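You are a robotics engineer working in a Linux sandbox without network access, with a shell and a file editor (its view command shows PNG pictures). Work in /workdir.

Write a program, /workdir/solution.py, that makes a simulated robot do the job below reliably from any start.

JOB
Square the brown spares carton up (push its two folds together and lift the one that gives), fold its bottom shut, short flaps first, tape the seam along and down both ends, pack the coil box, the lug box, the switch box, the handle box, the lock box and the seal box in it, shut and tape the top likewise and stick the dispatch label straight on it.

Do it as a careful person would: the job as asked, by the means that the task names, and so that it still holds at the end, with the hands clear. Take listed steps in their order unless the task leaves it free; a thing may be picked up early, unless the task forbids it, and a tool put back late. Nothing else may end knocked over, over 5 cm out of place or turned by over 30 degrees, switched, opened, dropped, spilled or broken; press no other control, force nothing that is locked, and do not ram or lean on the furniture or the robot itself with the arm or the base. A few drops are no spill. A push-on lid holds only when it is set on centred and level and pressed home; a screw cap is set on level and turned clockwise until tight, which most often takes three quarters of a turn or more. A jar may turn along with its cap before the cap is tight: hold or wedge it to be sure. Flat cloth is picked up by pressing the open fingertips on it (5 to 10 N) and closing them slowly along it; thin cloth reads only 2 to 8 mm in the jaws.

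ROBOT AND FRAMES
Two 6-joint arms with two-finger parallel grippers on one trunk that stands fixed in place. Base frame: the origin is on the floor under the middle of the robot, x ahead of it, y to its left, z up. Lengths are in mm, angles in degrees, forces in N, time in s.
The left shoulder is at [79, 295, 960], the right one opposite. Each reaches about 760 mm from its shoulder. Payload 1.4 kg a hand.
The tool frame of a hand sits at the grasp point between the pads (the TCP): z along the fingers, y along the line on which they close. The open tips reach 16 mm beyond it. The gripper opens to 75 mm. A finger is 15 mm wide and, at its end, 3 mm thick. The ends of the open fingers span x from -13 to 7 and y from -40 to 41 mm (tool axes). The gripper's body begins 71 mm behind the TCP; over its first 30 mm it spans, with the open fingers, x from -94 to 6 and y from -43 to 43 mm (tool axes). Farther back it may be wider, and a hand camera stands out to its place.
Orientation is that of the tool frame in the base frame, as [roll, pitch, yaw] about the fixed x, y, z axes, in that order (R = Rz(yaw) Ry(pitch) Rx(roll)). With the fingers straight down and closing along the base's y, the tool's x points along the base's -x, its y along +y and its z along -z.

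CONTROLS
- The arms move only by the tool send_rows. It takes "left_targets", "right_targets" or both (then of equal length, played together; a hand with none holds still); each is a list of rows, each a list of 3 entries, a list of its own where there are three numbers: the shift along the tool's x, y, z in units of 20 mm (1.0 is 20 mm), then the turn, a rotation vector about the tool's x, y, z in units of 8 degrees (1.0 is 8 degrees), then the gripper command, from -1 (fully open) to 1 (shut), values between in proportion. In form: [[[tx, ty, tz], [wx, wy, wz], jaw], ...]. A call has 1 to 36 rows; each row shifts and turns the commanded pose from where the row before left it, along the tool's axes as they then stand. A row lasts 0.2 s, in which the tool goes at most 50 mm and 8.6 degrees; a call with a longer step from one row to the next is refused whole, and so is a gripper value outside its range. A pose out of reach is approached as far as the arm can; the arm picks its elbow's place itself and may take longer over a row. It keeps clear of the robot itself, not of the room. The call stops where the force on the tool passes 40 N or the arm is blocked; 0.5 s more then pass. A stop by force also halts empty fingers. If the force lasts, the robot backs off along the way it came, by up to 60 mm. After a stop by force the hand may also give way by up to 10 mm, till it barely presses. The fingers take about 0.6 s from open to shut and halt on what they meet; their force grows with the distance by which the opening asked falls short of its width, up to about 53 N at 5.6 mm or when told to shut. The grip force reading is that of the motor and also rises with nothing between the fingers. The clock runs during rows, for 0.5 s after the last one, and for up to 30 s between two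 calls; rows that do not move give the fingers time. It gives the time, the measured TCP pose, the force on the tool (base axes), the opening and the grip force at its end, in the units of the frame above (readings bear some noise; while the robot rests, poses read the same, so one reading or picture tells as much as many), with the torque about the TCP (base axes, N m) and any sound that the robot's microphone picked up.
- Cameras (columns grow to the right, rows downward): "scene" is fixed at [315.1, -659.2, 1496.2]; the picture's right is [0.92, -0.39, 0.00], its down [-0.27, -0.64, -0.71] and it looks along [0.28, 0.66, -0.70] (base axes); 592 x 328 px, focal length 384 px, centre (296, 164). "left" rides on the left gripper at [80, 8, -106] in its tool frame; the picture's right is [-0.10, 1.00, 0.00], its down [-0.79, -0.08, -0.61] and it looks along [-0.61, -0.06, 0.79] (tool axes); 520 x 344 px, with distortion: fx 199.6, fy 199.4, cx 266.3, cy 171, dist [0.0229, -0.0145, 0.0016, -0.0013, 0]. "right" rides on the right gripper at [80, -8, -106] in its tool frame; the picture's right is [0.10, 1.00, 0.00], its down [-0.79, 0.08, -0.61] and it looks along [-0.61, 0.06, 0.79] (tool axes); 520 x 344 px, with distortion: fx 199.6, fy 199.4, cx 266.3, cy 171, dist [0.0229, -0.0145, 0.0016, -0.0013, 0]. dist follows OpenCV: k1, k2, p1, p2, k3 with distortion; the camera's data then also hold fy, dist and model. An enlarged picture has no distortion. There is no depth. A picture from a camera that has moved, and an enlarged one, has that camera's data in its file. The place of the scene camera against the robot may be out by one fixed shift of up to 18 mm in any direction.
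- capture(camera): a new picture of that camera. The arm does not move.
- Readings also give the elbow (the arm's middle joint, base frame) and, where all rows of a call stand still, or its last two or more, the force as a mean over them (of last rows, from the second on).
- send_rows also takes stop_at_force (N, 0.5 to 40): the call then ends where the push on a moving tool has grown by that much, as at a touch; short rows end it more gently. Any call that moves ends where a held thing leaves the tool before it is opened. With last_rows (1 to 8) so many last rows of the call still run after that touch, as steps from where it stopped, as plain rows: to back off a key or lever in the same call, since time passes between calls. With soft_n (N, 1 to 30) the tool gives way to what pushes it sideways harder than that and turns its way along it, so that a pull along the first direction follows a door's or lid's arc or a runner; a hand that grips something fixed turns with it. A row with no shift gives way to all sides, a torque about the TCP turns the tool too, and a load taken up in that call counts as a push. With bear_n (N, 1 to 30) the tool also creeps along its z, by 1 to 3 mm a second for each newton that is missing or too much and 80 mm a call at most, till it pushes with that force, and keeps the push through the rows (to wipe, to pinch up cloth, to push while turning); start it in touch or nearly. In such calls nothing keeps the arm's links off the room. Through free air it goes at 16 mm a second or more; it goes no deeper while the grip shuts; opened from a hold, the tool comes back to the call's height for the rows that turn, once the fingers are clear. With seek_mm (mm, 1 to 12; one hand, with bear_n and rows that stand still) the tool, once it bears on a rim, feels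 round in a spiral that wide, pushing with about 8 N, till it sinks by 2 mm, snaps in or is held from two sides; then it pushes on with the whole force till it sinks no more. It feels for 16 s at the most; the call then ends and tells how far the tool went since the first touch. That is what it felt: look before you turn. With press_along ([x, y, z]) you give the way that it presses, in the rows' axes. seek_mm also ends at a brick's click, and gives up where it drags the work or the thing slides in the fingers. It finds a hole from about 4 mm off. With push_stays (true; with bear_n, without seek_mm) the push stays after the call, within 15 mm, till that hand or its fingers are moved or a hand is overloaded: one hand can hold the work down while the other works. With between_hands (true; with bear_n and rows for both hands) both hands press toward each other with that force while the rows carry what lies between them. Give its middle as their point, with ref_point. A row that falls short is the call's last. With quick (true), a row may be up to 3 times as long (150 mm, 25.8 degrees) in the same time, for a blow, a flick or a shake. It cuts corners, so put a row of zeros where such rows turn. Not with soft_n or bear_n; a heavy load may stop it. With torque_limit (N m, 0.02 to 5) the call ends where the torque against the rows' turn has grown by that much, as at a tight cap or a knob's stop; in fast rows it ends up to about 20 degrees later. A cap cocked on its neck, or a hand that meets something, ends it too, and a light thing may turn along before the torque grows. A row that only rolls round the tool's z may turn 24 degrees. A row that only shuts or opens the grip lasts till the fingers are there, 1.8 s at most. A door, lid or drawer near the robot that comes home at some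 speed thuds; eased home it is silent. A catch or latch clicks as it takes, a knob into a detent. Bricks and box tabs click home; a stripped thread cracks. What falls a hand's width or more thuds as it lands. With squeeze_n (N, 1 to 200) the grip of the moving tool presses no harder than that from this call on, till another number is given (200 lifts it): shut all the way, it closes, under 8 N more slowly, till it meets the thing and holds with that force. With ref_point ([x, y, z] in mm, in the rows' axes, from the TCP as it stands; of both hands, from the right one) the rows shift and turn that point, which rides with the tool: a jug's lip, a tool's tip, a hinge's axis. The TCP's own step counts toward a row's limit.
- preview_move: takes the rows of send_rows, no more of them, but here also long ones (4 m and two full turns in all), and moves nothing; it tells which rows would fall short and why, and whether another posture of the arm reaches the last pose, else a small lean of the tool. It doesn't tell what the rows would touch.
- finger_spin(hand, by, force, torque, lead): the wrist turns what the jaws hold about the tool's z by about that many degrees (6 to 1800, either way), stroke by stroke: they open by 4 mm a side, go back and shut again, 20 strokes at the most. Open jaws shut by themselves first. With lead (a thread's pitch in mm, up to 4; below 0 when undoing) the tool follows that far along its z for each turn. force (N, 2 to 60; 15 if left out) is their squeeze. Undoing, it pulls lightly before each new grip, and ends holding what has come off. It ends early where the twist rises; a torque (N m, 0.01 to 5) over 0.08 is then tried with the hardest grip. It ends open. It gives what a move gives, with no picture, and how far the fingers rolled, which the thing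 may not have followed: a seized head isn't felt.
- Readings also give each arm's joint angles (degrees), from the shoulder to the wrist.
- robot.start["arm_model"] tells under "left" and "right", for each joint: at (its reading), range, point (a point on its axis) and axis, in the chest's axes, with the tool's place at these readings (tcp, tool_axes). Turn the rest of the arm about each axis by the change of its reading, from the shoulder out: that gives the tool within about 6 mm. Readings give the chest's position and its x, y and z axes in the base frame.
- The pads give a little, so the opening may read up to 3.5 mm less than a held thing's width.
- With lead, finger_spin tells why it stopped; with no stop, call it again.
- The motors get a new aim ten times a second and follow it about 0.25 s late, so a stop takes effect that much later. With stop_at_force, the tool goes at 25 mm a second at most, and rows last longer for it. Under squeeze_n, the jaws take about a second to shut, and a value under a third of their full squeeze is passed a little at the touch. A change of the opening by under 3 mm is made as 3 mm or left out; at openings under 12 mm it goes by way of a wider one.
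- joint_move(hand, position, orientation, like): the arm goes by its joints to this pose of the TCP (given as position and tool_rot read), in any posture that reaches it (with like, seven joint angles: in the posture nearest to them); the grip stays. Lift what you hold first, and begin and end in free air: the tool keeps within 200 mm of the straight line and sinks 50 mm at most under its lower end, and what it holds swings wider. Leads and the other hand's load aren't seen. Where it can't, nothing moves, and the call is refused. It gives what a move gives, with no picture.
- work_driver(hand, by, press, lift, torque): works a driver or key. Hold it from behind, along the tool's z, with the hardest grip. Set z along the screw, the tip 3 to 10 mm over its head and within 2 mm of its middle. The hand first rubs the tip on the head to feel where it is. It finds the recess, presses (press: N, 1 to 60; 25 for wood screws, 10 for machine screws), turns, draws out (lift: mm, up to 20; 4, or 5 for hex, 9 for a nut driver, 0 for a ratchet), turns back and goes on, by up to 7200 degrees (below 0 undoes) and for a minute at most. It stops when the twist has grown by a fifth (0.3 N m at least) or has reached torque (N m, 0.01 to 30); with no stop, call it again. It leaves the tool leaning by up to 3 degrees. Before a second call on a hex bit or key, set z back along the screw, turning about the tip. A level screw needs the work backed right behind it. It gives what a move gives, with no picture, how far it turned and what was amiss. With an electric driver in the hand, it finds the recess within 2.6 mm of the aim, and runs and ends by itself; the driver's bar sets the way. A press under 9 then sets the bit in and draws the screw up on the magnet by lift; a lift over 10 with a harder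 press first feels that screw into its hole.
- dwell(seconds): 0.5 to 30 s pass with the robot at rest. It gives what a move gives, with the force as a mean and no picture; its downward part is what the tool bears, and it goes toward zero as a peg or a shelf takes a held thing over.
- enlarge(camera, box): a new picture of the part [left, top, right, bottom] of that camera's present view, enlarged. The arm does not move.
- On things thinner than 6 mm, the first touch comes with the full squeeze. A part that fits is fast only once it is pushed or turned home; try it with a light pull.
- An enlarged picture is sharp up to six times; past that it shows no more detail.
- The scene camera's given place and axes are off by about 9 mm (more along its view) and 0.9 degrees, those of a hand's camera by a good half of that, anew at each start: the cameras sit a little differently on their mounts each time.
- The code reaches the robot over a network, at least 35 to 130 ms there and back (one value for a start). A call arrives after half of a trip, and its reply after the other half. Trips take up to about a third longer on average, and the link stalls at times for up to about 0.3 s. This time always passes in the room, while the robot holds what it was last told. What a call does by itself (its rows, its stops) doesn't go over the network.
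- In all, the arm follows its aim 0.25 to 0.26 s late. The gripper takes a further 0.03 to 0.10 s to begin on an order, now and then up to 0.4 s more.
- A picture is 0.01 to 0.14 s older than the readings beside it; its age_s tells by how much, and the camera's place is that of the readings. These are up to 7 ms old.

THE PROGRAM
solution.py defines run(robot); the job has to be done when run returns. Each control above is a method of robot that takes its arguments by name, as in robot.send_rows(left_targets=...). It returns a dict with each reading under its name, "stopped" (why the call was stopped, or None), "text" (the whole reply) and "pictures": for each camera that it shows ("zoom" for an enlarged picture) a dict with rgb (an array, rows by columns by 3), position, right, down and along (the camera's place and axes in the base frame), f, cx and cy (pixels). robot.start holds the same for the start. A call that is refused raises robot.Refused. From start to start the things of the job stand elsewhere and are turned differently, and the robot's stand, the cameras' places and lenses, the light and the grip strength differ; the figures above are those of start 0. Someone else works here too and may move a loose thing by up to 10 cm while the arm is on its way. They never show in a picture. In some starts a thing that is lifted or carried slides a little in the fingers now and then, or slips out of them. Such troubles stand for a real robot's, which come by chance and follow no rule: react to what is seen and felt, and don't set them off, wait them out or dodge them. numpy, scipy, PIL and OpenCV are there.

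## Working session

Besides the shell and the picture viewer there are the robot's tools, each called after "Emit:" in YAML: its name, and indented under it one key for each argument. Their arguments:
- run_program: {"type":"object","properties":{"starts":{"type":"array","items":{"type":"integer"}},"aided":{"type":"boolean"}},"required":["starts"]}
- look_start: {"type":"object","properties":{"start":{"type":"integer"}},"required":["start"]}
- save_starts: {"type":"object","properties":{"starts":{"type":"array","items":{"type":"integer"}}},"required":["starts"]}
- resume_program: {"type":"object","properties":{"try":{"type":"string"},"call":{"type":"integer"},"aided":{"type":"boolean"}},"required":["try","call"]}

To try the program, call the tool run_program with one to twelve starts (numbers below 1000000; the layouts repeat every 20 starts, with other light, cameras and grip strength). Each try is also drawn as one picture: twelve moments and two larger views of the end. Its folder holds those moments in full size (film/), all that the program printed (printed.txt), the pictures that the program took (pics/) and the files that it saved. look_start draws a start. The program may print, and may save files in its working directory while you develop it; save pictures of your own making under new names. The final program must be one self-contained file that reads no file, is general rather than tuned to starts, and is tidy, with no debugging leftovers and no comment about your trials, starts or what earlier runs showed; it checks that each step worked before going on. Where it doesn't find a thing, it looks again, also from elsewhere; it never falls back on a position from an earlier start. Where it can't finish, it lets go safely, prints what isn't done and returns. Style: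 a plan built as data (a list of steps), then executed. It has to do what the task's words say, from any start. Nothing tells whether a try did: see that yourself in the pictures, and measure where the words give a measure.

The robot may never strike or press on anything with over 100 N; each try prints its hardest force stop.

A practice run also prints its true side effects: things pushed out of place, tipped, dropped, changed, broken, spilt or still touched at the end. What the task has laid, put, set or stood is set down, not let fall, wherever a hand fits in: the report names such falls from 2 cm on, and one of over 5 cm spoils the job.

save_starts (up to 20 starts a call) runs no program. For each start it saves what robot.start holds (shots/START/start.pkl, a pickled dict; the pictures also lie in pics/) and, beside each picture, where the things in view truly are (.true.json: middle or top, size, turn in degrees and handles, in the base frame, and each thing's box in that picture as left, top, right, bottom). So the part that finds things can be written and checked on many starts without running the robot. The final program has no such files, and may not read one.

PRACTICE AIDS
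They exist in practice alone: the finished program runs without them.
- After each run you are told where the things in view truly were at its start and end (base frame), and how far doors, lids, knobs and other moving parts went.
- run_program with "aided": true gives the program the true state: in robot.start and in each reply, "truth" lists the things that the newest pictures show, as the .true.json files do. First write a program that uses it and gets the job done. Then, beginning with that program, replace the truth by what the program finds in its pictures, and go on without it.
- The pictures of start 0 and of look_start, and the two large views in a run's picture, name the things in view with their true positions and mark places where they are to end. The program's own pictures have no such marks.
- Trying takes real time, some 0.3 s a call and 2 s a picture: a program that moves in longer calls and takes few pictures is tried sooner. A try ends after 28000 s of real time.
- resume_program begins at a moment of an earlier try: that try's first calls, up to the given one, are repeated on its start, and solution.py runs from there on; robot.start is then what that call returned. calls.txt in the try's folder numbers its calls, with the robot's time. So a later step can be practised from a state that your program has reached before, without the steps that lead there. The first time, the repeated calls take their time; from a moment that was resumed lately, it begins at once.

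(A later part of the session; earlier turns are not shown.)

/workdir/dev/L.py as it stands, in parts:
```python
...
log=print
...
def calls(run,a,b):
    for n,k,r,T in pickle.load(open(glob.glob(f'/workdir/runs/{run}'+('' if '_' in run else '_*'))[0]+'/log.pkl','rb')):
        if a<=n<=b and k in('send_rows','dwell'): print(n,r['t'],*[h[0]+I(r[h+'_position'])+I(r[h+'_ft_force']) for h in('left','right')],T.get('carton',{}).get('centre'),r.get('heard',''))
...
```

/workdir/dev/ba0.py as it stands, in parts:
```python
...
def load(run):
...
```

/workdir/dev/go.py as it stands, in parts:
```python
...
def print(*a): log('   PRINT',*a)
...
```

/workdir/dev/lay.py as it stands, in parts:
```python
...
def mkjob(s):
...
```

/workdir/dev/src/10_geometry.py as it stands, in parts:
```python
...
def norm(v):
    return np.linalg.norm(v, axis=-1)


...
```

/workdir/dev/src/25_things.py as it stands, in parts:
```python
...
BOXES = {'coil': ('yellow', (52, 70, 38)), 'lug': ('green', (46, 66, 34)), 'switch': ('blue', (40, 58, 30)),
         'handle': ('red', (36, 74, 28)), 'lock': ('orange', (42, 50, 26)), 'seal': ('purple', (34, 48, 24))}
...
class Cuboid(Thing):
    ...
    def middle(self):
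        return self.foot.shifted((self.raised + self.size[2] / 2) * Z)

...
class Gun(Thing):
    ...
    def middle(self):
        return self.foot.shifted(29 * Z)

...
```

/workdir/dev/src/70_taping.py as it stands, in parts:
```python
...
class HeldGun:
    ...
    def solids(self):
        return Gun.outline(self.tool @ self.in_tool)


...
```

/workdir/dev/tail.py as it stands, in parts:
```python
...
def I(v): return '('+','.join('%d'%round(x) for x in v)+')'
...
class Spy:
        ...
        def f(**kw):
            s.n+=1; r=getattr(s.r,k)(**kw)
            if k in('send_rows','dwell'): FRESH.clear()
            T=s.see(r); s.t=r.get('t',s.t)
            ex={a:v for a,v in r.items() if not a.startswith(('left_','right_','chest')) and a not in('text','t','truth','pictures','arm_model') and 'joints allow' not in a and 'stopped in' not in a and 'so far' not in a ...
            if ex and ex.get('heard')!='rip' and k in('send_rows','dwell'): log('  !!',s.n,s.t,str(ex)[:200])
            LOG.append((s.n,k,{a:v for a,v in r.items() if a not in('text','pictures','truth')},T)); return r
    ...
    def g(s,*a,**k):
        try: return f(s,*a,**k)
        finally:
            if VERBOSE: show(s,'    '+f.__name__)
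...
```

Emit:
run_program:
  starts: [12,13,14,15,16,17,18,19]
  aided: true

```text
start 12: the program ran to its end; ended at 67 s after 38 calls; force stops 0; side effects: none; picture: runs/067_start12/film.png
truly, at the start (base frame, mm): brown spares carton middle [490.0, -46.0, 742.0], turned -69.0 degrees; coil box middle [525.0, 384.0, 759.0], turned -177.0 degrees; brown spares carton inside top [449.0, -62.0, 818.0], turned -69.0 degrees; lug box middle [492.0, 127.0, 757.0], turned -71.0 degrees; switch box middle [548.0, 256.0, 755.0], turned -138.0 degrees; handle box middle [448.0, 239.0, 754.0], turned -12.0 degrees; lock box middle [407.0, 338.0, 753.0], turned 171.0 degrees; seal box middle [404.0, 130.0, 752.0], turned -47.0 degrees; dispatch label middle [728.0, 149.0, 815.0], turned -63.0 degrees; brown spares carton left bottom flap middle [398.0, -44.0, 748.0], turned to 0.0 degrees (shut 90.0, open 0.0); brown spares carton front bottom flap middle [407.0, -78.0, 742.0], turned to 0.0 degrees (shut 90.0, open 0.0); brown spares carton left wall middle [478.0, -14.0, 748.0], turned to 2.0 degrees (shut 90.0, open 0.0); brown spares carton back bottom flap middle [460.0, -218.0, 751.0], turned to 0.0 degrees (shut 90.0, open 0.0); brown spares carton left top flap middle [557.0, 17.0, 748.0], turned to 0.0 degrees (shut 90.0, open 0.0); brown spares carton front top flap middle [573.0, -15.0, 742.0], turned to 0.0 degrees (shut 90.0, open 0.0); brown spares carton back wall middle [543.0, -187.0, 751.0], turned to 178.0 degrees (shut 90.0, open 0.0)
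truly, at the end (base frame, mm): brown spares carton middle [490.0, -46.0, 742.0], turned -69.0 degrees; coil box middle [525.0, 384.0, 759.0], turned -177.0 degrees; brown spares carton inside top [449.0, -62.0, 818.0], turned -69.0 degrees; lug box middle [492.0, 127.0, 757.0], turned -71.0 degrees; switch box middle [548.0, 256.0, 755.0], turned -138.0 degrees; handle box middle [448.0, 239.0, 754.0], turned -12.0 degrees; lock box middle [407.0, 338.0, 753.0], turned 171.0 degrees; seal box middle [404.0, 130.0, 752.0], turned -47.0 degrees; dispatch label middle [728.0, 149.0, 815.0], turned -63.0 degrees; brown spares carton back bottom flap middle [460.0, -218.0, 751.0], turned to 0.0 degrees (shut 90.0, open 0.0); brown spares carton front bottom flap middle [407.0, -78.0, 742.0], turned to 0.0 degrees (shut 90.0, open 0.0); brown spares carton right bottom flap middle [476.0, -249.0, 744.0], turned to -0.0 degrees (shut 90.0, open 0.0); brown spares carton left bottom flap middle [398.0, -44.0, 748.0], turned to 0.0 degrees (shut 90.0, open 0.0); brown spares carton back wall middle [543.0, -187.0, 751.0], turned to 178.0 degrees (shut 90.0, open 0.0); brown spares carton right wall middle [556.0, -220.0, 744.0], turned to 2.0 degrees (shut 90.0, open 0.0); brown spares carton left wall middle [478.0, -14.0, 748.0], turned to 2.0 degrees (shut 90.0, open 0.0)
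truly, parts that move: brown spares carton left bottom flap turns from 90 (shut) to 0 (open) degrees: 0 at the start, 0 to 0 on the way, 0 at the end; brown spares carton front bottom flap turns from 90 (shut) to 0 (open) degrees: 0 at the start, 0 to 0 on the way, 0 at the end; brown spares carton left wall turns from 90 (shut) to 0 (open) degrees: 2 at the start, 2 to 2 on the way, 2 at the end; brown spares carton back bottom flap turns from 90 (shut) to 0 (open) degrees: 0 at the start, 0 to 0 on the way, 0 at the end; brown spares carton left top flap turns from 90 (shut) to 0 (open) degrees: 0 at the start, 0 to 0 on the way, 0 at the end; brown spares carton front top flap turns from 90 (shut) to 0 (open) degrees: 0 at the start, 0 to 0 on the way, 0 at the end; brown spares carton back wall turns from 90 (shut) to 0 (open) degrees: 178 at the start, 178 to 178 on the way, 178 at the end; brown spares carton back top flap turns from 90 (shut) to 0 (open) degrees: 0 at the start, 0 to 0 on the way, 0 at the end

start 13: the program ran to its end; ended at 66 s after 38 calls; force stops 0; side effects: none; picture: runs/067_start13/film.png
truly, at the start (base frame, mm): brown spares carton middle [369.0, -158.0, 742.0], turned -60.0 degrees; coil box middle [457.0, 143.0, 759.0], turned -106.0 degrees; brown spares carton inside top [331.0, -180.0, 818.0], turned -60.0 degrees; lug box middle [435.0, 38.0, 757.0], turned 57.0 degrees; switch box middle [475.0, 289.0, 755.0], turned 173.0 degrees; handle box middle [325.0, 190.0, 754.0], turned -96.0 degrees; lock box middle [343.0, 90.0, 753.0], turned -64.0 degrees; seal box middle [387.0, 319.0, 752.0], turned -119.0 degrees; dispatch label middle [604.0, 102.0, 815.0], turned -106.0 degrees; brown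 spares carton left wall middle [352.0, -128.0, 748.0], turned to 2.0 degrees (shut 90.0, open 0.0); brown spares carton left bottom flap middle [278.0, -170.0, 748.0], turned to 0.0 degrees (shut 90.0, open 0.0); brown spares carton front bottom flap middle [292.0, -202.0, 742.0], turned to 0.0 degrees (shut 90.0, open 0.0); brown spares carton back wall middle [444.0, -288.0, 751.0], turned to 178.0 degrees (shut 90.0, open 0.0); brown spares carton back bottom flap middle [367.0, -332.0, 751.0], turned to 0.0 degrees (shut 90.0, open 0.0); brown spares carton left top flap middle [425.0, -85.0, 748.0], turned to 0.0 degrees (shut 90.0, open 0.0); brown spares carton front top flap middle [446.0, -114.0, 742.0], turned to 0.0 degrees (shut 90.0, open 0.0)
truly, at the end (base frame, mm): brown spares carton middle [369.0, -158.0, 742.0], turned -60.0 degrees; coil box middle [457.0, 143.0, 759.0], turned -106.0 degrees; brown spares carton inside top [331.0, -180.0, 818.0], turned -60.0 degrees; lug box middle [435.0, 38.0, 757.0], turned 57.0 degrees; switch box middle [475.0, 289.0, 755.0], turned 173.0 degrees; handle box middle [325.0, 190.0, 754.0], turned -96.0 degrees; lock box middle [343.0, 90.0, 753.0], turned -64.0 degrees; seal box middle [387.0, 319.0, 752.0], turned -119.0 degrees; dispatch label middle [604.0, 102.0, 815.0], turned -106.0 degrees; brown spares carton left bottom flap middle [278.0, -170.0, 748.0], turned to 0.0 degrees (shut 90.0, open 0.0); brown spares carton front bottom flap middle [292.0, -202.0, 742.0], turned to 0.0 degrees (shut 90.0, open 0.0); brown spares carton left wall middle [352.0, -128.0, 748.0], turned to 2.0 degrees (shut 90.0, open 0.0); brown spares carton back bottom flap middle [367.0, -332.0, 751.0], turned to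 0.0 degrees (shut 90.0, open 0.0); brown spares carton back wall middle [444.0, -288.0, 751.0], turned to 178.0 degrees (shut 90.0, open 0.0); brown spares carton right bottom flap middle [387.0, -361.0, 744.0], turned to -0.0 degrees (shut 90.0, open 0.0); brown spares carton left top flap middle [425.0, -85.0, 748.0], turned to 0.0 degrees (shut 90.0, open 0.0)
truly, parts that move: brown spares carton left wall turns from 90 (shut) to 0 (open) degrees: 2 at the start, 2 to 2 on the way, 2 at the end; brown spares carton left bottom flap turns from 90 (shut) to 0 (open) degrees: 0 at the start, 0 to 0 on the way, 0 at the end; brown spares carton front bottom flap turns from 90 (shut) to 0 (open) degrees: 0 at the start, 0 to 0 on the way, 0 at the end; brown spares carton back wall turns from 90 (shut) to 0 (open) degrees: 178 at the start, 178 to 178 on the way, 178 at the end; brown spares carton back bottom flap turns from 90 (shut) to 0 (open) degrees: 0 at the start, 0 to 0 on the way, 0 at the end; brown spares carton left top flap turns from 90 (shut) to 0 (open) degrees: 0 at the start, 0 to 0 on the way, 0 at the end; brown spares carton front top flap turns from 90 (shut) to 0 (open) degrees: 0 at the start, 0 to 0 on the way, 0 at the end; brown spares carton back top flap turns from 90 (shut) to 0 (open) degrees: 0 at the start, 0 to 0 on the way, 0 at the end

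start 14: the program ran to its end; ended at 63 s after 38 calls; force stops 0; side effects: none; picture: runs/067_start14/film.png
truly, at the start (base frame, mm): coil box middle [500.0, 120.0, 759.0], turned 128.0 degrees; brown spares carton inside top [382.0, -296.0, 818.0], turned -61.0 degrees; lug box middle [437.0, -27.0, 757.0], turned 172.0 degrees; switch box middle [543.0, -96.0, 755.0], turned -101.0 degrees; handle box middle [387.0, 205.0, 754.0], turned -132.0 degrees; lock box middle [412.0, 78.0, 753.0], turned -88.0 degrees; seal box middle [340.0, 52.0, 752.0], turned -103.0 degrees; dispatch label middle [651.0, -3.0, 815.0], turned -99.0 degrees; brown spares carton left bottom flap middle [330.0, -284.0, 748.0], turned to 0.0 degrees (shut 90.0, open 0.0); brown spares carton front bottom flap middle [343.0, -317.0, 742.0], turned to 0.0 degrees (shut 90.0, open 0.0); brown spares carton left wall middle [404.0, -243.0, 748.0], turned to 2.0 degrees (shut 90.0, open 0.0); brown spares carton back bottom flap middle [416.0, -448.0, 751.0], turned to 0.0 degrees (shut 90.0, open 0.0); brown spares carton back wall middle [493.0, -406.0, 751.0], turned to 178.0 degrees (shut 90.0, open 0.0); brown spares carton left top flap middle [479.0, -203.0, 748.0], turned to 0.0 degrees (shut 90.0, open 0.0); brown spares carton front top flap middle [499.0, -231.0, 742.0], turned to 0.0 degrees (shut 90.0, open 0.0); brown spares carton back top flap middle [571.0, -363.0, 751.0], turned to 0.0 degrees (shut 90.0, open 0.0)
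truly, at the end (base frame, mm): brown spares carton middle [421.0, -274.0, 742.0], turned -61.0 degrees; coil box middle [500.0, 120.0, 759.0], turned 128.0 degrees; brown spares carton inside top [382.0, -296.0, 818.0], turned -61.0 degrees; lug box middle [437.0, -27.0, 757.0], turned 172.0 degrees; switch box middle [543.0, -96.0, 755.0], turned -101.0 degrees; handle box middle [387.0, 205.0, 754.0], turned -132.0 degrees; lock box middle [412.0, 78.0, 753.0], turned -88.0 degrees; seal box middle [340.0, 52.0, 752.0], turned -103.0 degrees; dispatch label middle [651.0, -3.0, 815.0], turned -99.0 degrees; brown spares carton left bottom flap middle [330.0, -284.0, 748.0], turned to 0.0 degrees (shut 90.0, open 0.0); brown spares carton left wall middle [404.0, -243.0, 748.0], turned to 2.0 degrees (shut 90.0, open 0.0); brown spares carton front bottom flap middle [343.0, -317.0, 742.0], turned to 0.0 degrees (shut 90.0, open 0.0); brown spares carton left top flap middle [479.0, -203.0, 748.0], turned to 0.0 degrees (shut 90.0, open 0.0); brown spares carton front top flap middle [499.0, -231.0, 742.0], turned to 0.0 degrees (shut 90.0, open 0.0); brown spares carton back bottom flap middle [416.0, -448.0, 751.0], turned to 0.0 degrees (shut 90.0, open 0.0); brown spares carton back wall middle [493.0, -406.0, 751.0], turned to 178.0 degrees (shut 90.0, open 0.0)
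truly, parts that move: brown spares carton left bottom flap turns from 90 (shut) to 0 (open) degrees: 0 at the start, 0 to 0 on the way, 0 at the end; brown spares carton front bottom flap turns from 90 (shut) to 0 (open) degrees: 0 at the start, 0 to 0 on the way, 0 at the end; brown spares carton left wall turns from 90 (shut) to 0 (open) degrees: 2 at the start, 2 to 2 on the way, 2 at the end; brown spares carton back bottom flap turns from 90 (shut) to 0 (open) degrees: 0 at the start, 0 to 0 on the way, 0 at the end; brown spares carton back wall turns from 90 (shut) to 0 (open) degrees: 178 at the start, 178 to 178 on the way, 178 at the end; brown spares carton left top flap turns from 90 (shut) to 0 (open) degrees: 0 at the start, 0 to 0 on the way, 0 at the end; brown spares carton front top flap turns from 90 (shut) to 0 (open) degrees: 0 at the start, 0 to 0 on the way, 0 at the end; brown spares carton back top flap turns from 90 (shut) to 0 (open) degrees: 0 at the start, 0 to 0 on the way, 0 at the end

start 15: the program ran to its end; ended at 63 s after 38 calls; force stops 0; side effects: none; picture: runs/067_start15/film.png
truly, at the start (base frame, mm): brown spares carton middle [453.0, -165.0, 742.0], turned -52.0 degrees; coil box middle [468.0, 75.0, 759.0], turned -20.0 degrees; brown spares carton inside top [418.0, -193.0, 818.0], turned -52.0 degrees; lug box middle [542.0, 210.0, 757.0], turned -63.0 degrees; switch box middle [376.0, 252.0, 755.0], turned 102.0 degrees; handle box middle [361.0, 168.0, 754.0], turned 17.0 degrees; lock box middle [692.0, -45.0, 753.0], turned -144.0 degrees; seal box middle [358.0, 5.0, 752.0], turned -2.0 degrees; dispatch label middle [654.0, 73.0, 815.0], turned -72.0 degrees; brown spares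 carton left bottom flap middle [365.0, -190.0, 748.0], turned to 0.0 degrees (shut 90.0, open 0.0); brown spares carton front bottom flap middle [383.0, -220.0, 742.0], turned to 0.0 degrees (shut 90.0, open 0.0); brown spares carton left wall middle [432.0, -138.0, 748.0], turned to 2.0 degrees (shut 90.0, open 0.0); brown spares carton left top flap middle [498.0, -85.0, 748.0], turned to 0.0 degrees (shut 90.0, open 0.0); brown spares carton back bottom flap middle [476.0, -338.0, 751.0], turned to 0.0 degrees (shut 90.0, open 0.0); brown spares carton front top flap middle [523.0, -110.0, 742.0], turned to 0.0 degrees (shut 90.0, open 0.0); brown spares carton back wall middle [546.0, -283.0, 751.0], turned to 178.0 degrees (shut 90.0, open 0.0)
truly, at the end (base frame, mm): brown spares carton middle [453.0, -165.0, 742.0], turned -52.0 degrees; coil box middle [468.0, 75.0, 759.0], turned -20.0 degrees; brown spares carton inside top [418.0, -193.0, 818.0], turned -52.0 degrees; lug box middle [542.0, 210.0, 757.0], turned -63.0 degrees; switch box middle [376.0, 252.0, 755.0], turned 102.0 degrees; handle box middle [361.0, 168.0, 754.0], turned 17.0 degrees; lock box middle [692.0, -45.0, 753.0], turned -144.0 degrees; seal box middle [358.0, 5.0, 752.0], turned -2.0 degrees; dispatch label middle [654.0, 73.0, 815.0], turned -72.0 degrees; brown spares carton left bottom flap middle [365.0, -190.0, 748.0], turned to 0.0 degrees (shut 90.0, open 0.0); brown spares carton front bottom flap middle [383.0, -220.0, 742.0], turned to 0.0 degrees (shut 90.0, open 0.0); brown spares carton left wall middle [432.0, -138.0, 748.0], turned to 2.0 degrees (shut 90.0, open 0.0); brown spares carton back bottom flap middle [476.0, -338.0, 751.0], turned to 0.0 degrees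 (shut 90.0, open 0.0); brown spares carton left top flap middle [498.0, -85.0, 748.0], turned to 0.0 degrees (shut 90.0, open 0.0); brown spares carton back wall middle [546.0, -283.0, 751.0], turned to 178.0 degrees (shut 90.0, open 0.0); brown spares carton front top flap middle [523.0, -110.0, 742.0], turned to 0.0 degrees (shut 90.0, open 0.0)
truly, parts that move: brown spares carton left bottom flap turns from 90 (shut) to 0 (open) degrees: 0 at the start, 0 to 0 on the way, 0 at the end; brown spares carton front bottom flap turns from 90 (shut) to 0 (open) degrees: 0 at the start, 0 to 0 on the way, 0 at the end; brown spares carton left wall turns from 90 (shut) to 0 (open) degrees: 2 at the start, 2 to 2 on the way, 2 at the end; brown spares carton left top flap turns from 90 (shut) to 0 (open) degrees: 0 at the start, 0 to 0 on the way, 0 at the end; brown spares carton back bottom flap turns from 90 (shut) to 0 (open) degrees: 0 at the start, 0 to 0 on the way, 0 at the end; brown spares carton front top flap turns from 90 (shut) to 0 (open) degrees: 0 at the start, 0 to 0 on the way, 0 at the end; brown spares carton back wall turns from 90 (shut) to 0 (open) degrees: 178 at the start, 178 to 178 on the way, 178 at the end; brown spares carton back top flap turns from 90 (shut) to 0 (open) degrees: 0 at the start, 0 to 0 on the way, 0 at the end

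start 16: the program ran to its end; ended at 64 s after 38 calls; force stops 0; side effects: none; picture: runs/067_start16/film.png
truly, at the start (base frame, mm): brown spares carton middle [464.0, -155.0, 742.0], turned -75.0 degrees; coil box middle [353.0, 147.0, 759.0], turned -43.0 degrees; brown spares carton inside top [421.0, -166.0, 818.0], turned -75.0 degrees; lug box middle [633.0, -68.0, 757.0], turned -168.0 degrees; switch box middle [626.0, 253.0, 755.0], turned -7.0 degrees; handle box middle [536.0, 66.0, 754.0], turned 10.0 degrees; lock box middle [410.0, 17.0, 753.0], turned 170.0 degrees; seal box middle [458.0, 133.0, 752.0], turned -40.0 degrees; dispatch label middle [657.0, 107.0, 815.0], turned -112.0 degrees; brown spares carton left bottom flap middle [373.0, -143.0, 748.0], turned to 0.0 degrees (shut 90.0, open 0.0); brown spares carton front bottom flap middle [378.0, -178.0, 742.0], turned to 0.0 degrees (shut 90.0, open 0.0); brown spares carton back bottom flap middle [417.0, -323.0, 751.0], turned to 0.0 degrees (shut 90.0, open 0.0); brown spares carton left wall middle [455.0, -121.0, 748.0], turned to 2.0 degrees (shut 90.0, open 0.0); brown spares carton back wall middle [503.0, -300.0, 751.0], turned to 178.0 degrees (shut 90.0, open 0.0); brown spares carton left top flap middle [537.0, -99.0, 748.0], turned to 0.0 degrees (shut 90.0, open 0.0); brown spares carton front top flap middle [550.0, -132.0, 742.0], turned to 0.0 degrees (shut 90.0, open 0.0)
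truly, at the end (base frame, mm): brown spares carton middle [464.0, -155.0, 742.0], turned -75.0 degrees; coil box middle [353.0, 147.0, 759.0], turned -43.0 degrees; brown spares carton inside top [421.0, -166.0, 818.0], turned -75.0 degrees; lug box middle [633.0, -68.0, 757.0], turned -168.0 degrees; switch box middle [626.0, 253.0, 755.0], turned -7.0 degrees; handle box middle [536.0, 66.0, 754.0], turned 10.0 degrees; lock box middle [410.0, 17.0, 753.0], turned 170.0 degrees; seal box middle [458.0, 133.0, 752.0], turned -40.0 degrees; dispatch label middle [657.0, 107.0, 815.0], turned -112.0 degrees; brown spares carton left bottom flap middle [373.0, -143.0, 748.0], turned to 0.0 degrees (shut 90.0, open 0.0); brown spares carton front bottom flap middle [378.0, -178.0, 742.0], turned to 0.0 degrees (shut 90.0, open 0.0); brown spares carton back bottom flap middle [417.0, -323.0, 751.0], turned to 0.0 degrees (shut 90.0, open 0.0); brown spares carton left wall middle [455.0, -121.0, 748.0], turned to 2.0 degrees (shut 90.0, open 0.0); brown spares carton right bottom flap middle [429.0, -356.0, 744.0], turned to -0.0 degrees (shut 90.0, open 0.0); brown spares carton back wall middle [503.0, -300.0, 751.0], turned to 178.0 degrees (shut 90.0, open 0.0); brown spares carton right wall middle [512.0, -334.0, 744.0], turned to 2.0 degrees (shut 90.0, open 0.0)
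truly, parts that move: brown spares carton left bottom flap turns from 90 (shut) to 0 (open) degrees: 0 at the start, 0 to 0 on the way, 0 at the end; brown spares carton front bottom flap turns from 90 (shut) to 0 (open) degrees: 0 at the start, 0 to 0 on the way, 0 at the end; brown spares carton back bottom flap turns from 90 (shut) to 0 (open) degrees: 0 at the start, 0 to 0 on the way, 0 at the end; brown spares carton left wall turns from 90 (shut) to 0 (open) degrees: 2 at the start, 2 to 2 on the way, 2 at the end; brown spares carton back wall turns from 90 (shut) to 0 (open) degrees: 178 at the start, 178 to 178 on the way, 178 at the end; brown spares carton left top flap turns from 90 (shut) to 0 (open) degrees: 0 at the start, 0 to 0 on the way, 0 at the end; brown spares carton front top flap turns from 90 (shut) to 0 (open) degrees: 0 at the start, 0 to 0 on the way, 0 at the end; brown spares carton back top flap turns from 90 (shut) to 0 (open) degrees: 0 at the start, 0 to 0 on the way, 0 at the end

start 17: the program ran to its end; ended at 64 s after 38 calls; force stops 0; side effects: none; picture: runs/067_start17/film.png
truly, at the start (base frame, mm): brown spares carton middle [544.0, -173.0, 742.0], turned -73.0 degrees; coil box middle [439.0, 109.0, 759.0], turned -83.0 degrees; brown spares carton inside top [502.0, -186.0, 818.0], turned -73.0 degrees; lug box middle [462.0, 319.0, 757.0], turned -174.0 degrees; switch box middle [587.0, 48.0, 755.0], turned -154.0 degrees; handle box middle [381.0, 214.0, 754.0], turned -18.0 degrees; lock box middle [396.0, -28.0, 753.0], turned 14.0 degrees; seal box middle [356.0, 93.0, 752.0], turned 95.0 degrees; dispatch label middle [600.0, 205.0, 815.0], turned -76.0 degrees; brown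 spares carton left bottom flap middle [453.0, -164.0, 748.0], turned to 0.0 degrees (shut 90.0, open 0.0); brown spares carton front bottom flap middle [459.0, -199.0, 742.0], turned to 0.0 degrees (shut 90.0, open 0.0); brown spares carton left wall middle [534.0, -140.0, 748.0], turned to 2.0 degrees (shut 90.0, open 0.0); brown spares carton back bottom flap middle [503.0, -343.0, 751.0], turned to 0.0 degrees (shut 90.0, open 0.0); brown spares carton back wall middle [588.0, -317.0, 751.0], turned to 178.0 degrees (shut 90.0, open 0.0); brown spares carton left top flap middle [616.0, -115.0, 748.0], turned to 0.0 degrees (shut 90.0, open 0.0); brown spares carton front top flap middle [629.0, -148.0, 742.0], turned to 0.0 degrees (shut 90.0, open 0.0)
truly, at the end (base frame, mm): brown spares carton middle [544.0, -173.0, 742.0], turned -73.0 degrees; coil box middle [439.0, 109.0, 759.0], turned -83.0 degrees; brown spares carton inside top [502.0, -186.0, 818.0], turned -73.0 degrees; lug box middle [462.0, 319.0, 757.0], turned -174.0 degrees; switch box middle [587.0, 48.0, 755.0], turned -154.0 degrees; handle box middle [381.0, 214.0, 754.0], turned -18.0 degrees; lock box middle [396.0, -28.0, 753.0], turned 14.0 degrees; seal box middle [356.0, 93.0, 752.0], turned 95.0 degrees; dispatch label middle [600.0, 205.0, 815.0], turned -76.0 degrees; brown spares carton left bottom flap middle [453.0, -164.0, 748.0], turned to 0.0 degrees (shut 90.0, open 0.0); brown spares carton front bottom flap middle [459.0, -199.0, 742.0], turned to 0.0 degrees (shut 90.0, open 0.0); brown spares carton back bottom flap middle [503.0, -343.0, 751.0], turned to 0.0 degrees (shut 90.0, open 0.0); brown spares carton left wall middle [534.0, -140.0, 748.0], turned to 2.0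 degrees (shut 90.0, open 0.0); brown spares carton right bottom flap middle [517.0, -375.0, 744.0], turned to -0.0 degrees (shut 90.0, open 0.0)
truly, parts that move: brown spares carton left bottom flap turns from 90 (shut) to 0 (open) degrees: 0 at the start, 0 to 0 on the way, 0 at the end; brown spares carton front bottom flap turns from 90 (shut) to 0 (open) degrees: 0 at the start, 0 to 0 on the way, 0 at the end; brown spares carton left wall turns from 90 (shut) to 0 (open) degrees: 2 at the start, 2 to 2 on the way, 2 at the end; brown spares carton back bottom flap turns from 90 (shut) to 0 (open) degrees: 0 at the start, 0 to 0 on the way, 0 at the end; brown spares carton back wall turns from 90 (shut) to 0 (open) degrees: 178 at the start, 178 to 178 on the way, 178 at the end; brown spares carton left top flap turns from 90 (shut) to 0 (open) degrees: 0 at the start, 0 to 0 on the way, 0 at the end; brown spares carton front top flap turns from 90 (shut) to 0 (open) degrees: 0 at the start, 0 to 0 on the way, 0 at the end; brown spares carton back top flap turns from 90 (shut) to 0 (open) degrees: 0 at the start, 0 to 0 on the way, 0 at the end

start 18: the program ran to its end; ended at 63 s after 38 calls; force stops 0; side effects: none; picture: runs/067_start18/film.png
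truly, at the start (base frame, mm): brown spares carton middle [504.0, -191.0, 742.0], turned -93.0 degrees; coil box middle [515.0, 125.0, 759.0], turned -159.0 degrees; brown spares carton inside top [459.0, -189.0, 818.0], turned -93.0 degrees; lug box middle [670.0, 185.0, 757.0], turned 63.0 degrees; switch box middle [425.0, 175.0, 755.0], turned -39.0 degrees; handle box middle [622.0, 1.0, 754.0], turned 22.0 degrees; lock box middle [422.0, 70.0, 753.0], turned 39.0 degrees; seal box middle [525.0, 10.0, 752.0], turned 61.0 degrees; dispatch label middle [711.0, 37.0, 815.0], turned -87.0 degrees; brown spares carton left bottom flap middle [421.0, -152.0, 748.0], turned to 0.0 degrees (shut 90.0, open 0.0); brown spares carton front bottom flap middle [415.0, -187.0, 742.0], turned to 0.0 degrees (shut 90.0, open 0.0); brown spares carton left wall middle [506.0, -156.0, 748.0], turned to 2.0 degrees (shut 90.0, open 0.0); brown spares carton back bottom flap middle [408.0, -337.0, 751.0], turned to 0.0 degrees (shut 90.0, open 0.0); brown spares carton back wall middle [496.0, -341.0, 751.0], turned to 178.0 degrees (shut 90.0, open 0.0); brown spares carton left top flap middle [590.0, -160.0, 748.0], turned to 0.0 degrees (shut 90.0, open 0.0); brown spares carton front top flap middle [593.0, -196.0, 742.0], turned to 0.0 degrees (shut 90.0, open 0.0)
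truly, at the end (base frame, mm): brown spares carton middle [504.0, -191.0, 742.0], turned -93.0 degrees; coil box middle [515.0, 125.0, 759.0], turned -159.0 degrees; brown spares carton inside top [459.0, -189.0, 818.0], turned -93.0 degrees; lug box middle [670.0, 185.0, 757.0], turned 63.0 degrees; switch box middle [425.0, 175.0, 755.0], turned -39.0 degrees; handle box middle [622.0, 1.0, 754.0], turned 22.0 degrees; lock box middle [422.0, 70.0, 753.0], turned 39.0 degrees; seal box middle [525.0, 10.0, 752.0], turned 61.0 degrees; dispatch label middle [711.0, 37.0, 815.0], turned -87.0 degrees; brown spares carton front bottom flap middle [415.0, -187.0, 742.0], turned to 0.0 degrees (shut 90.0, open 0.0); brown spares carton left bottom flap middle [421.0, -152.0, 748.0], turned to 0.0 degrees (shut 90.0, open 0.0); brown spares carton back bottom flap middle [408.0, -337.0, 751.0], turned to 0.0 degrees (shut 90.0, open 0.0); brown spares carton left wall middle [506.0, -156.0, 748.0], turned to 2.0 degrees (shut 90.0, open 0.0); brown spares carton back wall middle [496.0, -341.0, 751.0], turned to 178.0 degrees (shut 90.0, open 0.0); brown spares carton right wall middle [495.0, -376.0, 744.0], turned to 2.0 degrees (shut 90.0, open 0.0)
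truly, parts that move: brown spares carton left bottom flap turns from 90 (shut) to 0 (open) degrees: 0 at the start, 0 to 0 on the way, 0 at the end; brown spares carton front bottom flap turns from 90 (shut) to 0 (open) degrees: 0 at the start, 0 to 0 on the way, 0 at the end; brown spares carton left wall turns from 90 (shut) to 0 (open) degrees: 2 at the start, 2 to 2 on the way, 2 at the end; brown spares carton back bottom flap turns from 90 (shut) to 0 (open) degrees: 0 at the start, 0 to 0 on the way, 0 at the end; brown spares carton back wall turns from 90 (shut) to 0 (open) degrees: 178 at the start, 178 to 178 on the way, 178 at the end; brown spares carton left top flap turns from 90 (shut) to 0 (open) degrees: 0 at the start, 0 to 0 on the way, 0 at the end; brown spares carton front top flap turns from 90 (shut) to 0 (open) degrees: 0 at the start, 0 to 0 on the way, 0 at the end; brown spares carton back top flap turns from 90 (shut) to 0 (open) degrees: 0 at the start, 0 to 0 on the way, 0 at the end

start 19: the program ran to its end; ended at 65 s after 38 calls; force stops 0; side effects: none; picture: runs/067_start19/film.png
truly, at the start (base frame, mm): brown spares carton middle [412.0, -77.0, 742.0], turned -75.0 degrees; coil box middle [507.0, 230.0, 759.0], turned 13.0 degrees; brown spares carton inside top [369.0, -88.0, 818.0], turned -75.0 degrees; lug box middle [433.0, 352.0, 757.0], turned 109.0 degrees; switch box middle [623.0, 252.0, 755.0], turned -62.0 degrees; handle box middle [352.0, 271.0, 754.0], turned -2.0 degrees; lock box middle [515.0, 114.0, 753.0], turned -55.0 degrees; seal box middle [368.0, 113.0, 752.0], turned 112.0 degrees; dispatch label middle [630.0, 122.0, 815.0], turned -92.0 degrees; brown spares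 carton front bottom flap middle [326.0, -99.0, 742.0], turned to 0.0 degrees (shut 90.0, open 0.0); brown spares carton left bottom flap middle [321.0, -64.0, 748.0], turned to 0.0 degrees (shut 90.0, open 0.0); brown spares carton left wall middle [403.0, -43.0, 748.0], turned to 2.0 degrees (shut 90.0, open 0.0); brown spares carton back bottom flap middle [364.0, -244.0, 751.0], turned to 0.0 degrees (shut 90.0, open 0.0); brown spares carton back wall middle [450.0, -222.0, 751.0], turned to 178.0 degrees (shut 90.0, open 0.0); brown spares carton left top flap middle [485.0, -21.0, 748.0], turned to 0.0 degrees (shut 90.0, open 0.0); brown spares carton front top flap middle [498.0, -54.0, 742.0], turned to 0.0 degrees (shut 90.0, open 0.0)
truly, at the end (base frame, mm): brown spares carton middle [412.0, -77.0, 742.0], turned -75.0 degrees; coil box middle [507.0, 230.0, 759.0], turned 13.0 degrees; brown spares carton inside top [369.0, -88.0, 818.0], turned -75.0 degrees; lug box middle [433.0, 352.0, 757.0], turned 109.0 degrees; switch box middle [623.0, 252.0, 755.0], turned -62.0 degrees; handle box middle [352.0, 271.0, 754.0], turned -2.0 degrees; lock box middle [515.0, 114.0, 753.0], turned -55.0 degrees; seal box middle [368.0, 113.0, 752.0], turned 112.0 degrees; dispatch label middle [630.0, 122.0, 815.0], turned -92.0 degrees; brown spares carton back bottom flap middle [364.0, -244.0, 751.0], turned to 0.0 degrees (shut 90.0, open 0.0); brown spares carton right bottom flap middle [376.0, -277.0, 744.0], turned to -0.0 degrees (shut 90.0, open 0.0); brown spares carton front bottom flap middle [326.0, -99.0, 742.0], turned to 0.0 degrees (shut 90.0, open 0.0); brown spares carton back wall middle [450.0, -222.0, 751.0], turned to 178.0 degrees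 (shut 90.0, open 0.0); brown spares carton left bottom flap middle [321.0, -64.0, 748.0], turned to 0.0 degrees (shut 90.0, open 0.0); brown spares carton right wall middle [459.0, -256.0, 744.0], turned to 2.0 degrees (shut 90.0, open 0.0); brown spares carton left wall middle [403.0, -43.0, 748.0], turned to 2.0 degrees (shut 90.0, open 0.0)
truly, parts that move: brown spares carton front bottom flap turns from 90 (shut) to 0 (open) degrees: 0 at the start, 0 to 0 on the way, 0 at the end; brown spares carton left bottom flap turns from 90 (shut) to 0 (open) degrees: 0 at the start, 0 to 0 on the way, 0 at the end; brown spares carton left wall turns from 90 (shut) to 0 (open) degrees: 2 at the start, 2 to 2 on the way, 2 at the end; brown spares carton back bottom flap turns from 90 (shut) to 0 (open) degrees: 0 at the start, 0 to 0 on the way, 0 at the end; brown spares carton back wall turns from 90 (shut) to 0 (open) degrees: 178 at the start, 178 to 178 on the way, 178 at the end; brown spares carton left top flap turns from 90 (shut) to 0 (open) degrees: 0 at the start, 0 to 0 on the way, 0 at the end; brown spares carton front top flap turns from 90 (shut) to 0 (open) degrees: 0 at the start, 0 to 0 on the way, 0 at the end; brown spares carton back top flap turns from 90 (shut) to 0 (open) degrees: 0 at the start, 0 to 0 on the way, 0 at the end
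```

```bash
cd /workdir/dev; ./sm 066 067 | grep -v FINISHED | tr '\n' ' '; python3 lay.py
```

```text
# 066_start10 == 0 find everything  #0 # 066_start11 == 0 find everything  #0 # 066_start20 == 0 find everything  #0 # 066_start4 == 0 find everything  #0 # 066_start5 == 0 find everything  #0 # 066_start6 == 0 find everything  #0 # 066_start7 == 0 find everything  #0 # 066_start8 == 0 find everything  #0 # 067_start12 == 0 find everything  #0 # 067_start13 == 0 find everything  #0 # 067_start14 == 0 find everything  #0 # 067_start15 == 0 find everything  #0 # 067_start16 == 0 find everything  #0 # 067_start17 == 0 find everything  #0 # 067_start18 == 0 find everything  #0 # 067_start19 == 0 find everything  #0 [(0, 344, 440), (1, 260, 340), (2, 348, 392), (3, 300, 492), (4, 292, 388), (5, 304, 340), (6, 344, 340), (7, 260, 444), (8, 252, 444), (9, 248, 292), (10, 240, 396), (11, 244, 448), (12, 352, 488), (13, 248, 392), (14, 308, 348), (15, 308, 344), (16, 304, 388), (17, 304, 444), (18, 356, 392), (19, 300, 444)]
```

View /workdir/pics/m.png

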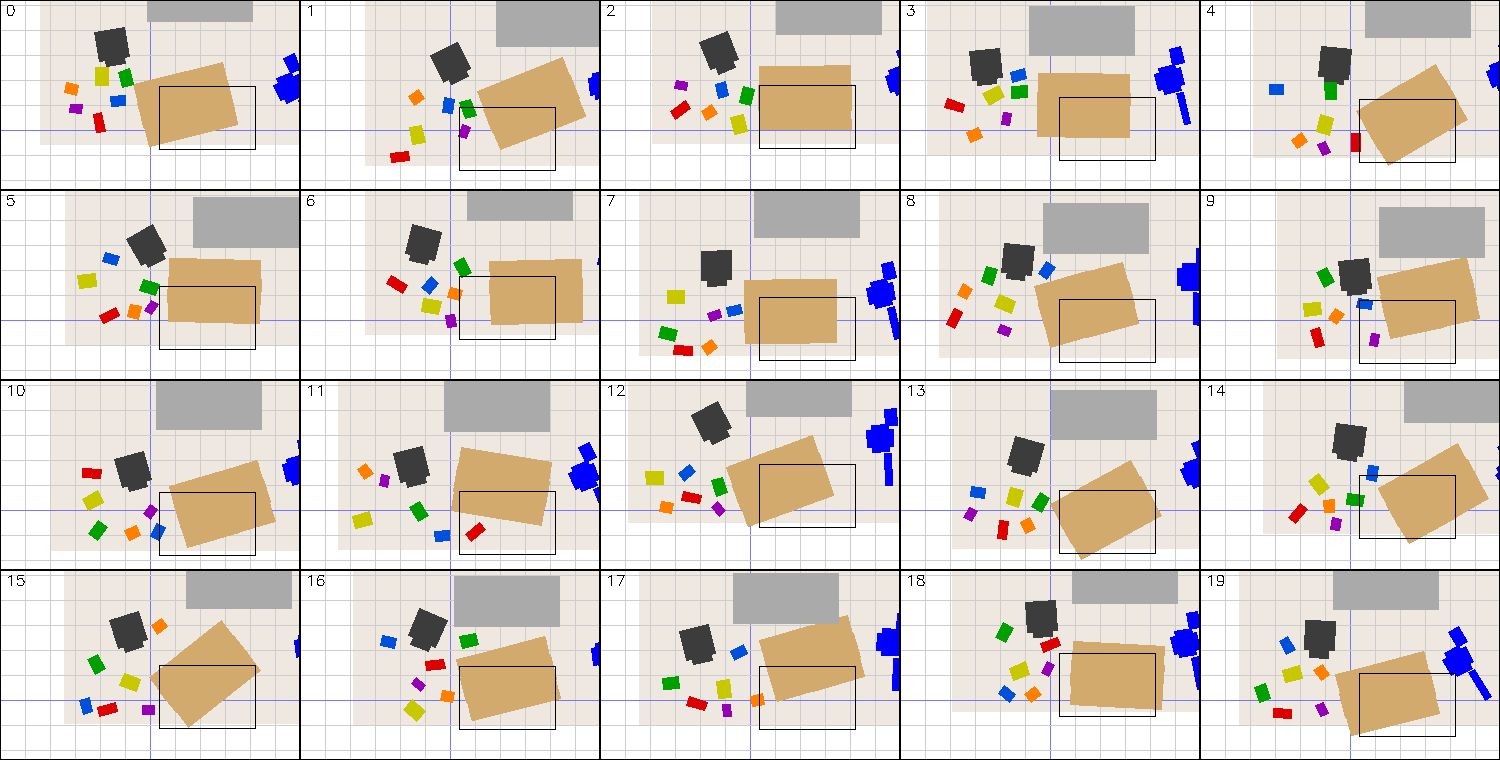

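```bash
cd /workdir/dev; cat > x_.py <<'E'
from lay import *
for s in range(20):
    j=mkjob(s); f=j.things['feeder']; l=j.things['label']; g=j.gun_place; t=j.T['dispatch label']
    near=min(np.concatenate(f.solids()+l.solids())[:,0])
    print(s,'edge %d'%j.edge,'feeder',I((f.x,f.y)),'near %d'%near,'card',I((j.things['card'].x,j.things['card'].y)),'gun',I((g.x,g.y,g.yaw)),'right %d'%j.right_end,'lab err',I((j.G(t['centre'])-l.middle.p)[:2]),'%d'%(t['yaw']-l.yaw),'box err %d'%max(norm(j.G(j.T[n+' box']['centre'])-j.things[n].middle.p) for n in BOXES),all(j.things[n].size==BOXES[n][1] for n in BOXES))
E
python3 x_.py
```

```text
0 edge 344 feeder (741,152) near 654 card (833,-200) gun (569,-557,23) right -852 lab err (3,-2) 0 box err 5 True
1 edge 260 feeder (671,-3) near 581 card (733,-396) gun (577,-609,7) right -952 lab err (-3,1) 0 box err 3 True
2 edge 348 feeder (717,124) near 621 card (783,-314) gun (598,-602,19) right -900 lab err (0,0) 1 box err 1 True
3 edge 300 feeder (662,257) near 579 card (697,-126) gun (603,-479,14) right -792 lab err (-4,0) 0 box err 5 True
4 edge 292 feeder (668,60) near 583 card (771,-272) gun (620,-609,20) right -904 lab err (2,-1) 0 box err 2 True
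5 edge 304 feeder (699,14) near 609 card (691,-384) gun (519,-660,11) right -952 lab err (-1,2) 0 box err 4 True
6 edge 344 feeder (709,107) near 621 card (797,-278) gun (642,-650,-14) right -944 lab err (2,-2) -1 box err 3 True
7 edge 260 feeder (618,135) near 535 card (729,-228) gun (505,-524,12) right -844 lab err (-1,0) -1 box err 1 True
8 edge 252 feeder (641,129) near 556 card (667,-184) gun (571,-562,0) right -844 lab err (0,0) 0 box err 1 True
9 edge 248 feeder (580,-19) near 497 card (651,-326) gun (465,-723,20) right -1004 lab err (1,1) 0 box err 2 True
10 edge 240 feeder (562,67) near 473 card (723,-234) gun (559,-590,13) right -896 lab err (2,-1) -1 box err 4 True
11 edge 244 feeder (582,153) near 491 card (715,-188) gun (535,-537,22) right -844 lab err (-2,1) 0 box err 4 True
12 edge 352 feeder (753,155) near 660 card (775,-196) gun (686,-521,3) right -800 lab err (2,-1) 0 box err 4 True
13 edge 248 feeder (623,96) near 532 card (681,-216) gun (549,-586,21) right -896 lab err (3,-2) 0 box err 3 True
14 edge 308 feeder (680,3) near 594 card (751,-426) gun (545,-645,39) right -936 lab err (0,-1) -1 box err 3 True
15 edge 308 feeder (679,86) near 588 card (767,-354) gun (610,-636,7) right -940 lab err (1,-1) 0 box err 1 True
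16 edge 304 feeder (687,90) near 594 card (695,-226) gun (580,-622,9) right -900 lab err (1,-1) 1 box err 2 True
17 edge 304 feeder (630,209) near 541 card (707,-144) gun (631,-562,-2) right -848 lab err (2,-2) 0 box err 4 True
18 edge 356 feeder (734,35) near 651 card (787,-300) gun (627,-542,11) right -900 lab err (-1,1) 0 box err 1 True
19 edge 300 feeder (658,121) near 566 card (761,-144) gun (556,-432,31) right -848 lab err (0,-1) 0 box err 2 True
```

```bash
cd /workdir/dev; cat src/10_geometry.py | sed -n 1,145p | grep -v '^$' | head -130; cat > x_.py <<'E'
from L import *
last={}
for n,k,r,T in pickle.load(open('/workdir/runs/065_start1/log.pkl','rb')):
    t=T.get('seal box')
    if t and 55<n<92 and t['centre']!=last.get('c'): print(n,k,t['centre'],t['yaw'],t['tilt'],r.get('right_position'),r.get('right_finger_gap')); last['c']=t['centre']
calls('065_start3',45,52)
E
python3 x_.py
```

```text
"""Erect a flat carton, pack six boxes in it, tape it shut and label it.
Lengths are in mm, angles in degrees, forces in N and torques in N m, in the base frame unless told otherwise.
The job is the list PLAN at the end of this file; run() works through it and checks every step.
"""
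import itertools
from copy import copy
from dataclasses import dataclass, field, replace
from typing import Callable, NamedTuple
import cv2
import numpy as np
from scipy.spatial.transform import Rotation
X, Y, Z = np.eye(3)
ZERO = np.zeros(3)
TABLE = 740.0
class Trouble(Exception):
    """Something did not go as planned."""
# ---------------------------------------------------------------------------------------------------- geometry
def vec(*values):
    return np.array(values, float)
def norm(v):
    return np.linalg.norm(v, axis=-1)
def unit(v):
    return v / norm(v)[..., None]
def dot(a, b):
    return np.sum(a * b, axis=-1)
def cos(angle):
    return np.cos(np.radians(angle))
def sin(angle):
    return np.sin(np.radians(angle))
def atan(y, x):
    return np.degrees(np.arctan2(y, x))
def wrap(angle, period=360):
    return (angle + period / 2) % period - period / 2
def spin(axis, angle):
    """Rotation matrices about a unit axis; the angle may be an array."""
    angle = np.asarray(angle, float)[..., None, None]
    return cos(angle) * np.eye(3) + sin(angle) * np.cross(np.eye(3), axis) + (1 - cos(angle)) * np.outer(axis, axis)
def from_rotvec(v):
    return Rotation.from_rotvec(v, degrees=True).as_matrix()
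def to_rotvec(R):
    return Rotation.from_matrix(R).as_rotvec(degrees=True)
def fingers(heading=0.0, lean=0.0, roll=0.0):
    """Tool axes: the fingertips lean from straight down towards `heading`; at roll 0 the camera trails them."""
    return spin(Z, heading) @ spin(Y, -np.asarray(lean)) @ spin(Z, roll) @ np.diag([-1.0, 1.0, -1.0])
def grid(*axes):
    """Every combination of the given values, as one flat array for each of them."""
    return [values.ravel() for values in np.meshgrid(*axes, indexing='ij')]
class Pose(NamedTuple):
    """A rigid frame, or an array of them. Called with local points, it gives their places."""
    p: np.ndarray = ZERO
    R: np.ndarray = np.eye(3)
    def __call__(self, points):
        return self.p + (self.R @ np.asarray(points, float)[..., None])[..., 0]
    def __matmul__(self, other):
        return Pose(self(other.p), self.R @ other.R)
    def inverse(self):
        return Pose(-self.p @ self.R, self.R.T)
    def local(self, points):
        return (points - self.p) @ self.R
    def shifted(self, shift):
        return Pose(self.p + shift, self.R)
    def towards(self, other, share):
        turn = from_rotvec(to_rotvec(self.R.T @ other.R) * share)
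        return Pose(self.p + (other.p - self.p) * share, self.R @ turn)
    def distance(self, other):
        """How far another pose is: (length, angle)."""
        return vec(norm(other.p - self.p), norm(to_rotvec(self.R.T @ other.R)))
class Block(NamedTuple):
    """A cuboid: its middle frame and half its sizes."""
    pose: Pose
    half: np.ndarray
    @staticmethod
    def between(low, high, frame=Pose()):
        low, high = vec(*low), vec(*high)
        return Block(frame @ Pose((low + high) / 2), abs(high - low) / 2)
    def corners(self):
        return self.pose(self.half * list(itertools.product((-1, 1), repeat=3)))
    def distance(self, points):
        over = abs(self.pose.local(points)) - self.half
        return norm(np.maximum(over, 0)) + np.minimum(over.max(axis=-1), 0)
    def hides(self, points, eye):
        eye = self.pose.local(eye)
        shares = np.array([(sign * self.half - eye) / (self.pose.local(points) - eye + 1e-9) for sign in (-1, 1)])
        return shares.min(axis=0).max(axis=-1) < np.minimum(shares.max(axis=0).min(axis=-1), 1)
def clearance(balls, blocks):
    """The least distance between sets of balls (x, y, z, radius) and some blocks."""
    gaps = [(block.distance(balls[..., :3]) - balls[..., 3]).min(axis=-1) for block in blocks]
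    return np.min(gaps, axis=0)
def separation(balls, others):
    """The least distance between two sets of balls."""
    a, b = balls[..., :, None, :], others[..., None, :, :]
    return (norm(a[..., :3] - b[..., :3]) - a[..., 3] - b[..., 3]).min(axis=(-2, -1))
56 send_rows [388.0, -55.0, 752.0] -110.0 0 [289.6, -216.6, 1079.1] 0.0
68 send_rows [387.0, -56.0, 816.0] -111.0 1 [382.2, -55.5, 828.9] 33.4
69 send_rows [389.0, -54.0, 812.0] -111.0 0 [385.2, -53.7, 824.4] 33.4
70 send_rows [388.0, -55.0, 809.0] -111.0 0 [385.0, -55.2, 821.7] 33.4
71 send_rows [388.0, -55.0, 766.0] -111.0 0 [385.0, -55.1, 778.6] 33.4
72 send_rows [386.0, -56.0, 752.0] -111.0 0 [382.8, -56.2, 764.1] 33.4
84 send_rows [372.0, -94.0, 752.0] -118.0 0 [383.7, -54.0, 796.5] 56.4
85 send_rows [367.0, -110.0, 752.0] -119.0 0 [382.8, -54.9, 794.5] 56.4
48 75.9 l(485,26,817)(0,-1,0) r(222,-303,1098)(1,0,0) [504.0, -62.0, 742.0] 
49 79.8 l(485,26,817)(-1,1,0) r(480,-251,818)(-3,1,0) [504.0, -62.0, 742.0] 
50 80.6 l(485,23,817)(0,0,0) r(483,-250,817)(-1,0,1) [504.0, -62.0, 742.0] 
51 87.9 l(386,-71,812)(0,1,-1) r(390,-344,813)(0,0,0) [441.0, -122.0, 742.0] 
52 91.2 l(296,209,1082)(0,0,0) r(390,-344,812)(0,0,-1) [441.0, -122.0, 742.0] 
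```

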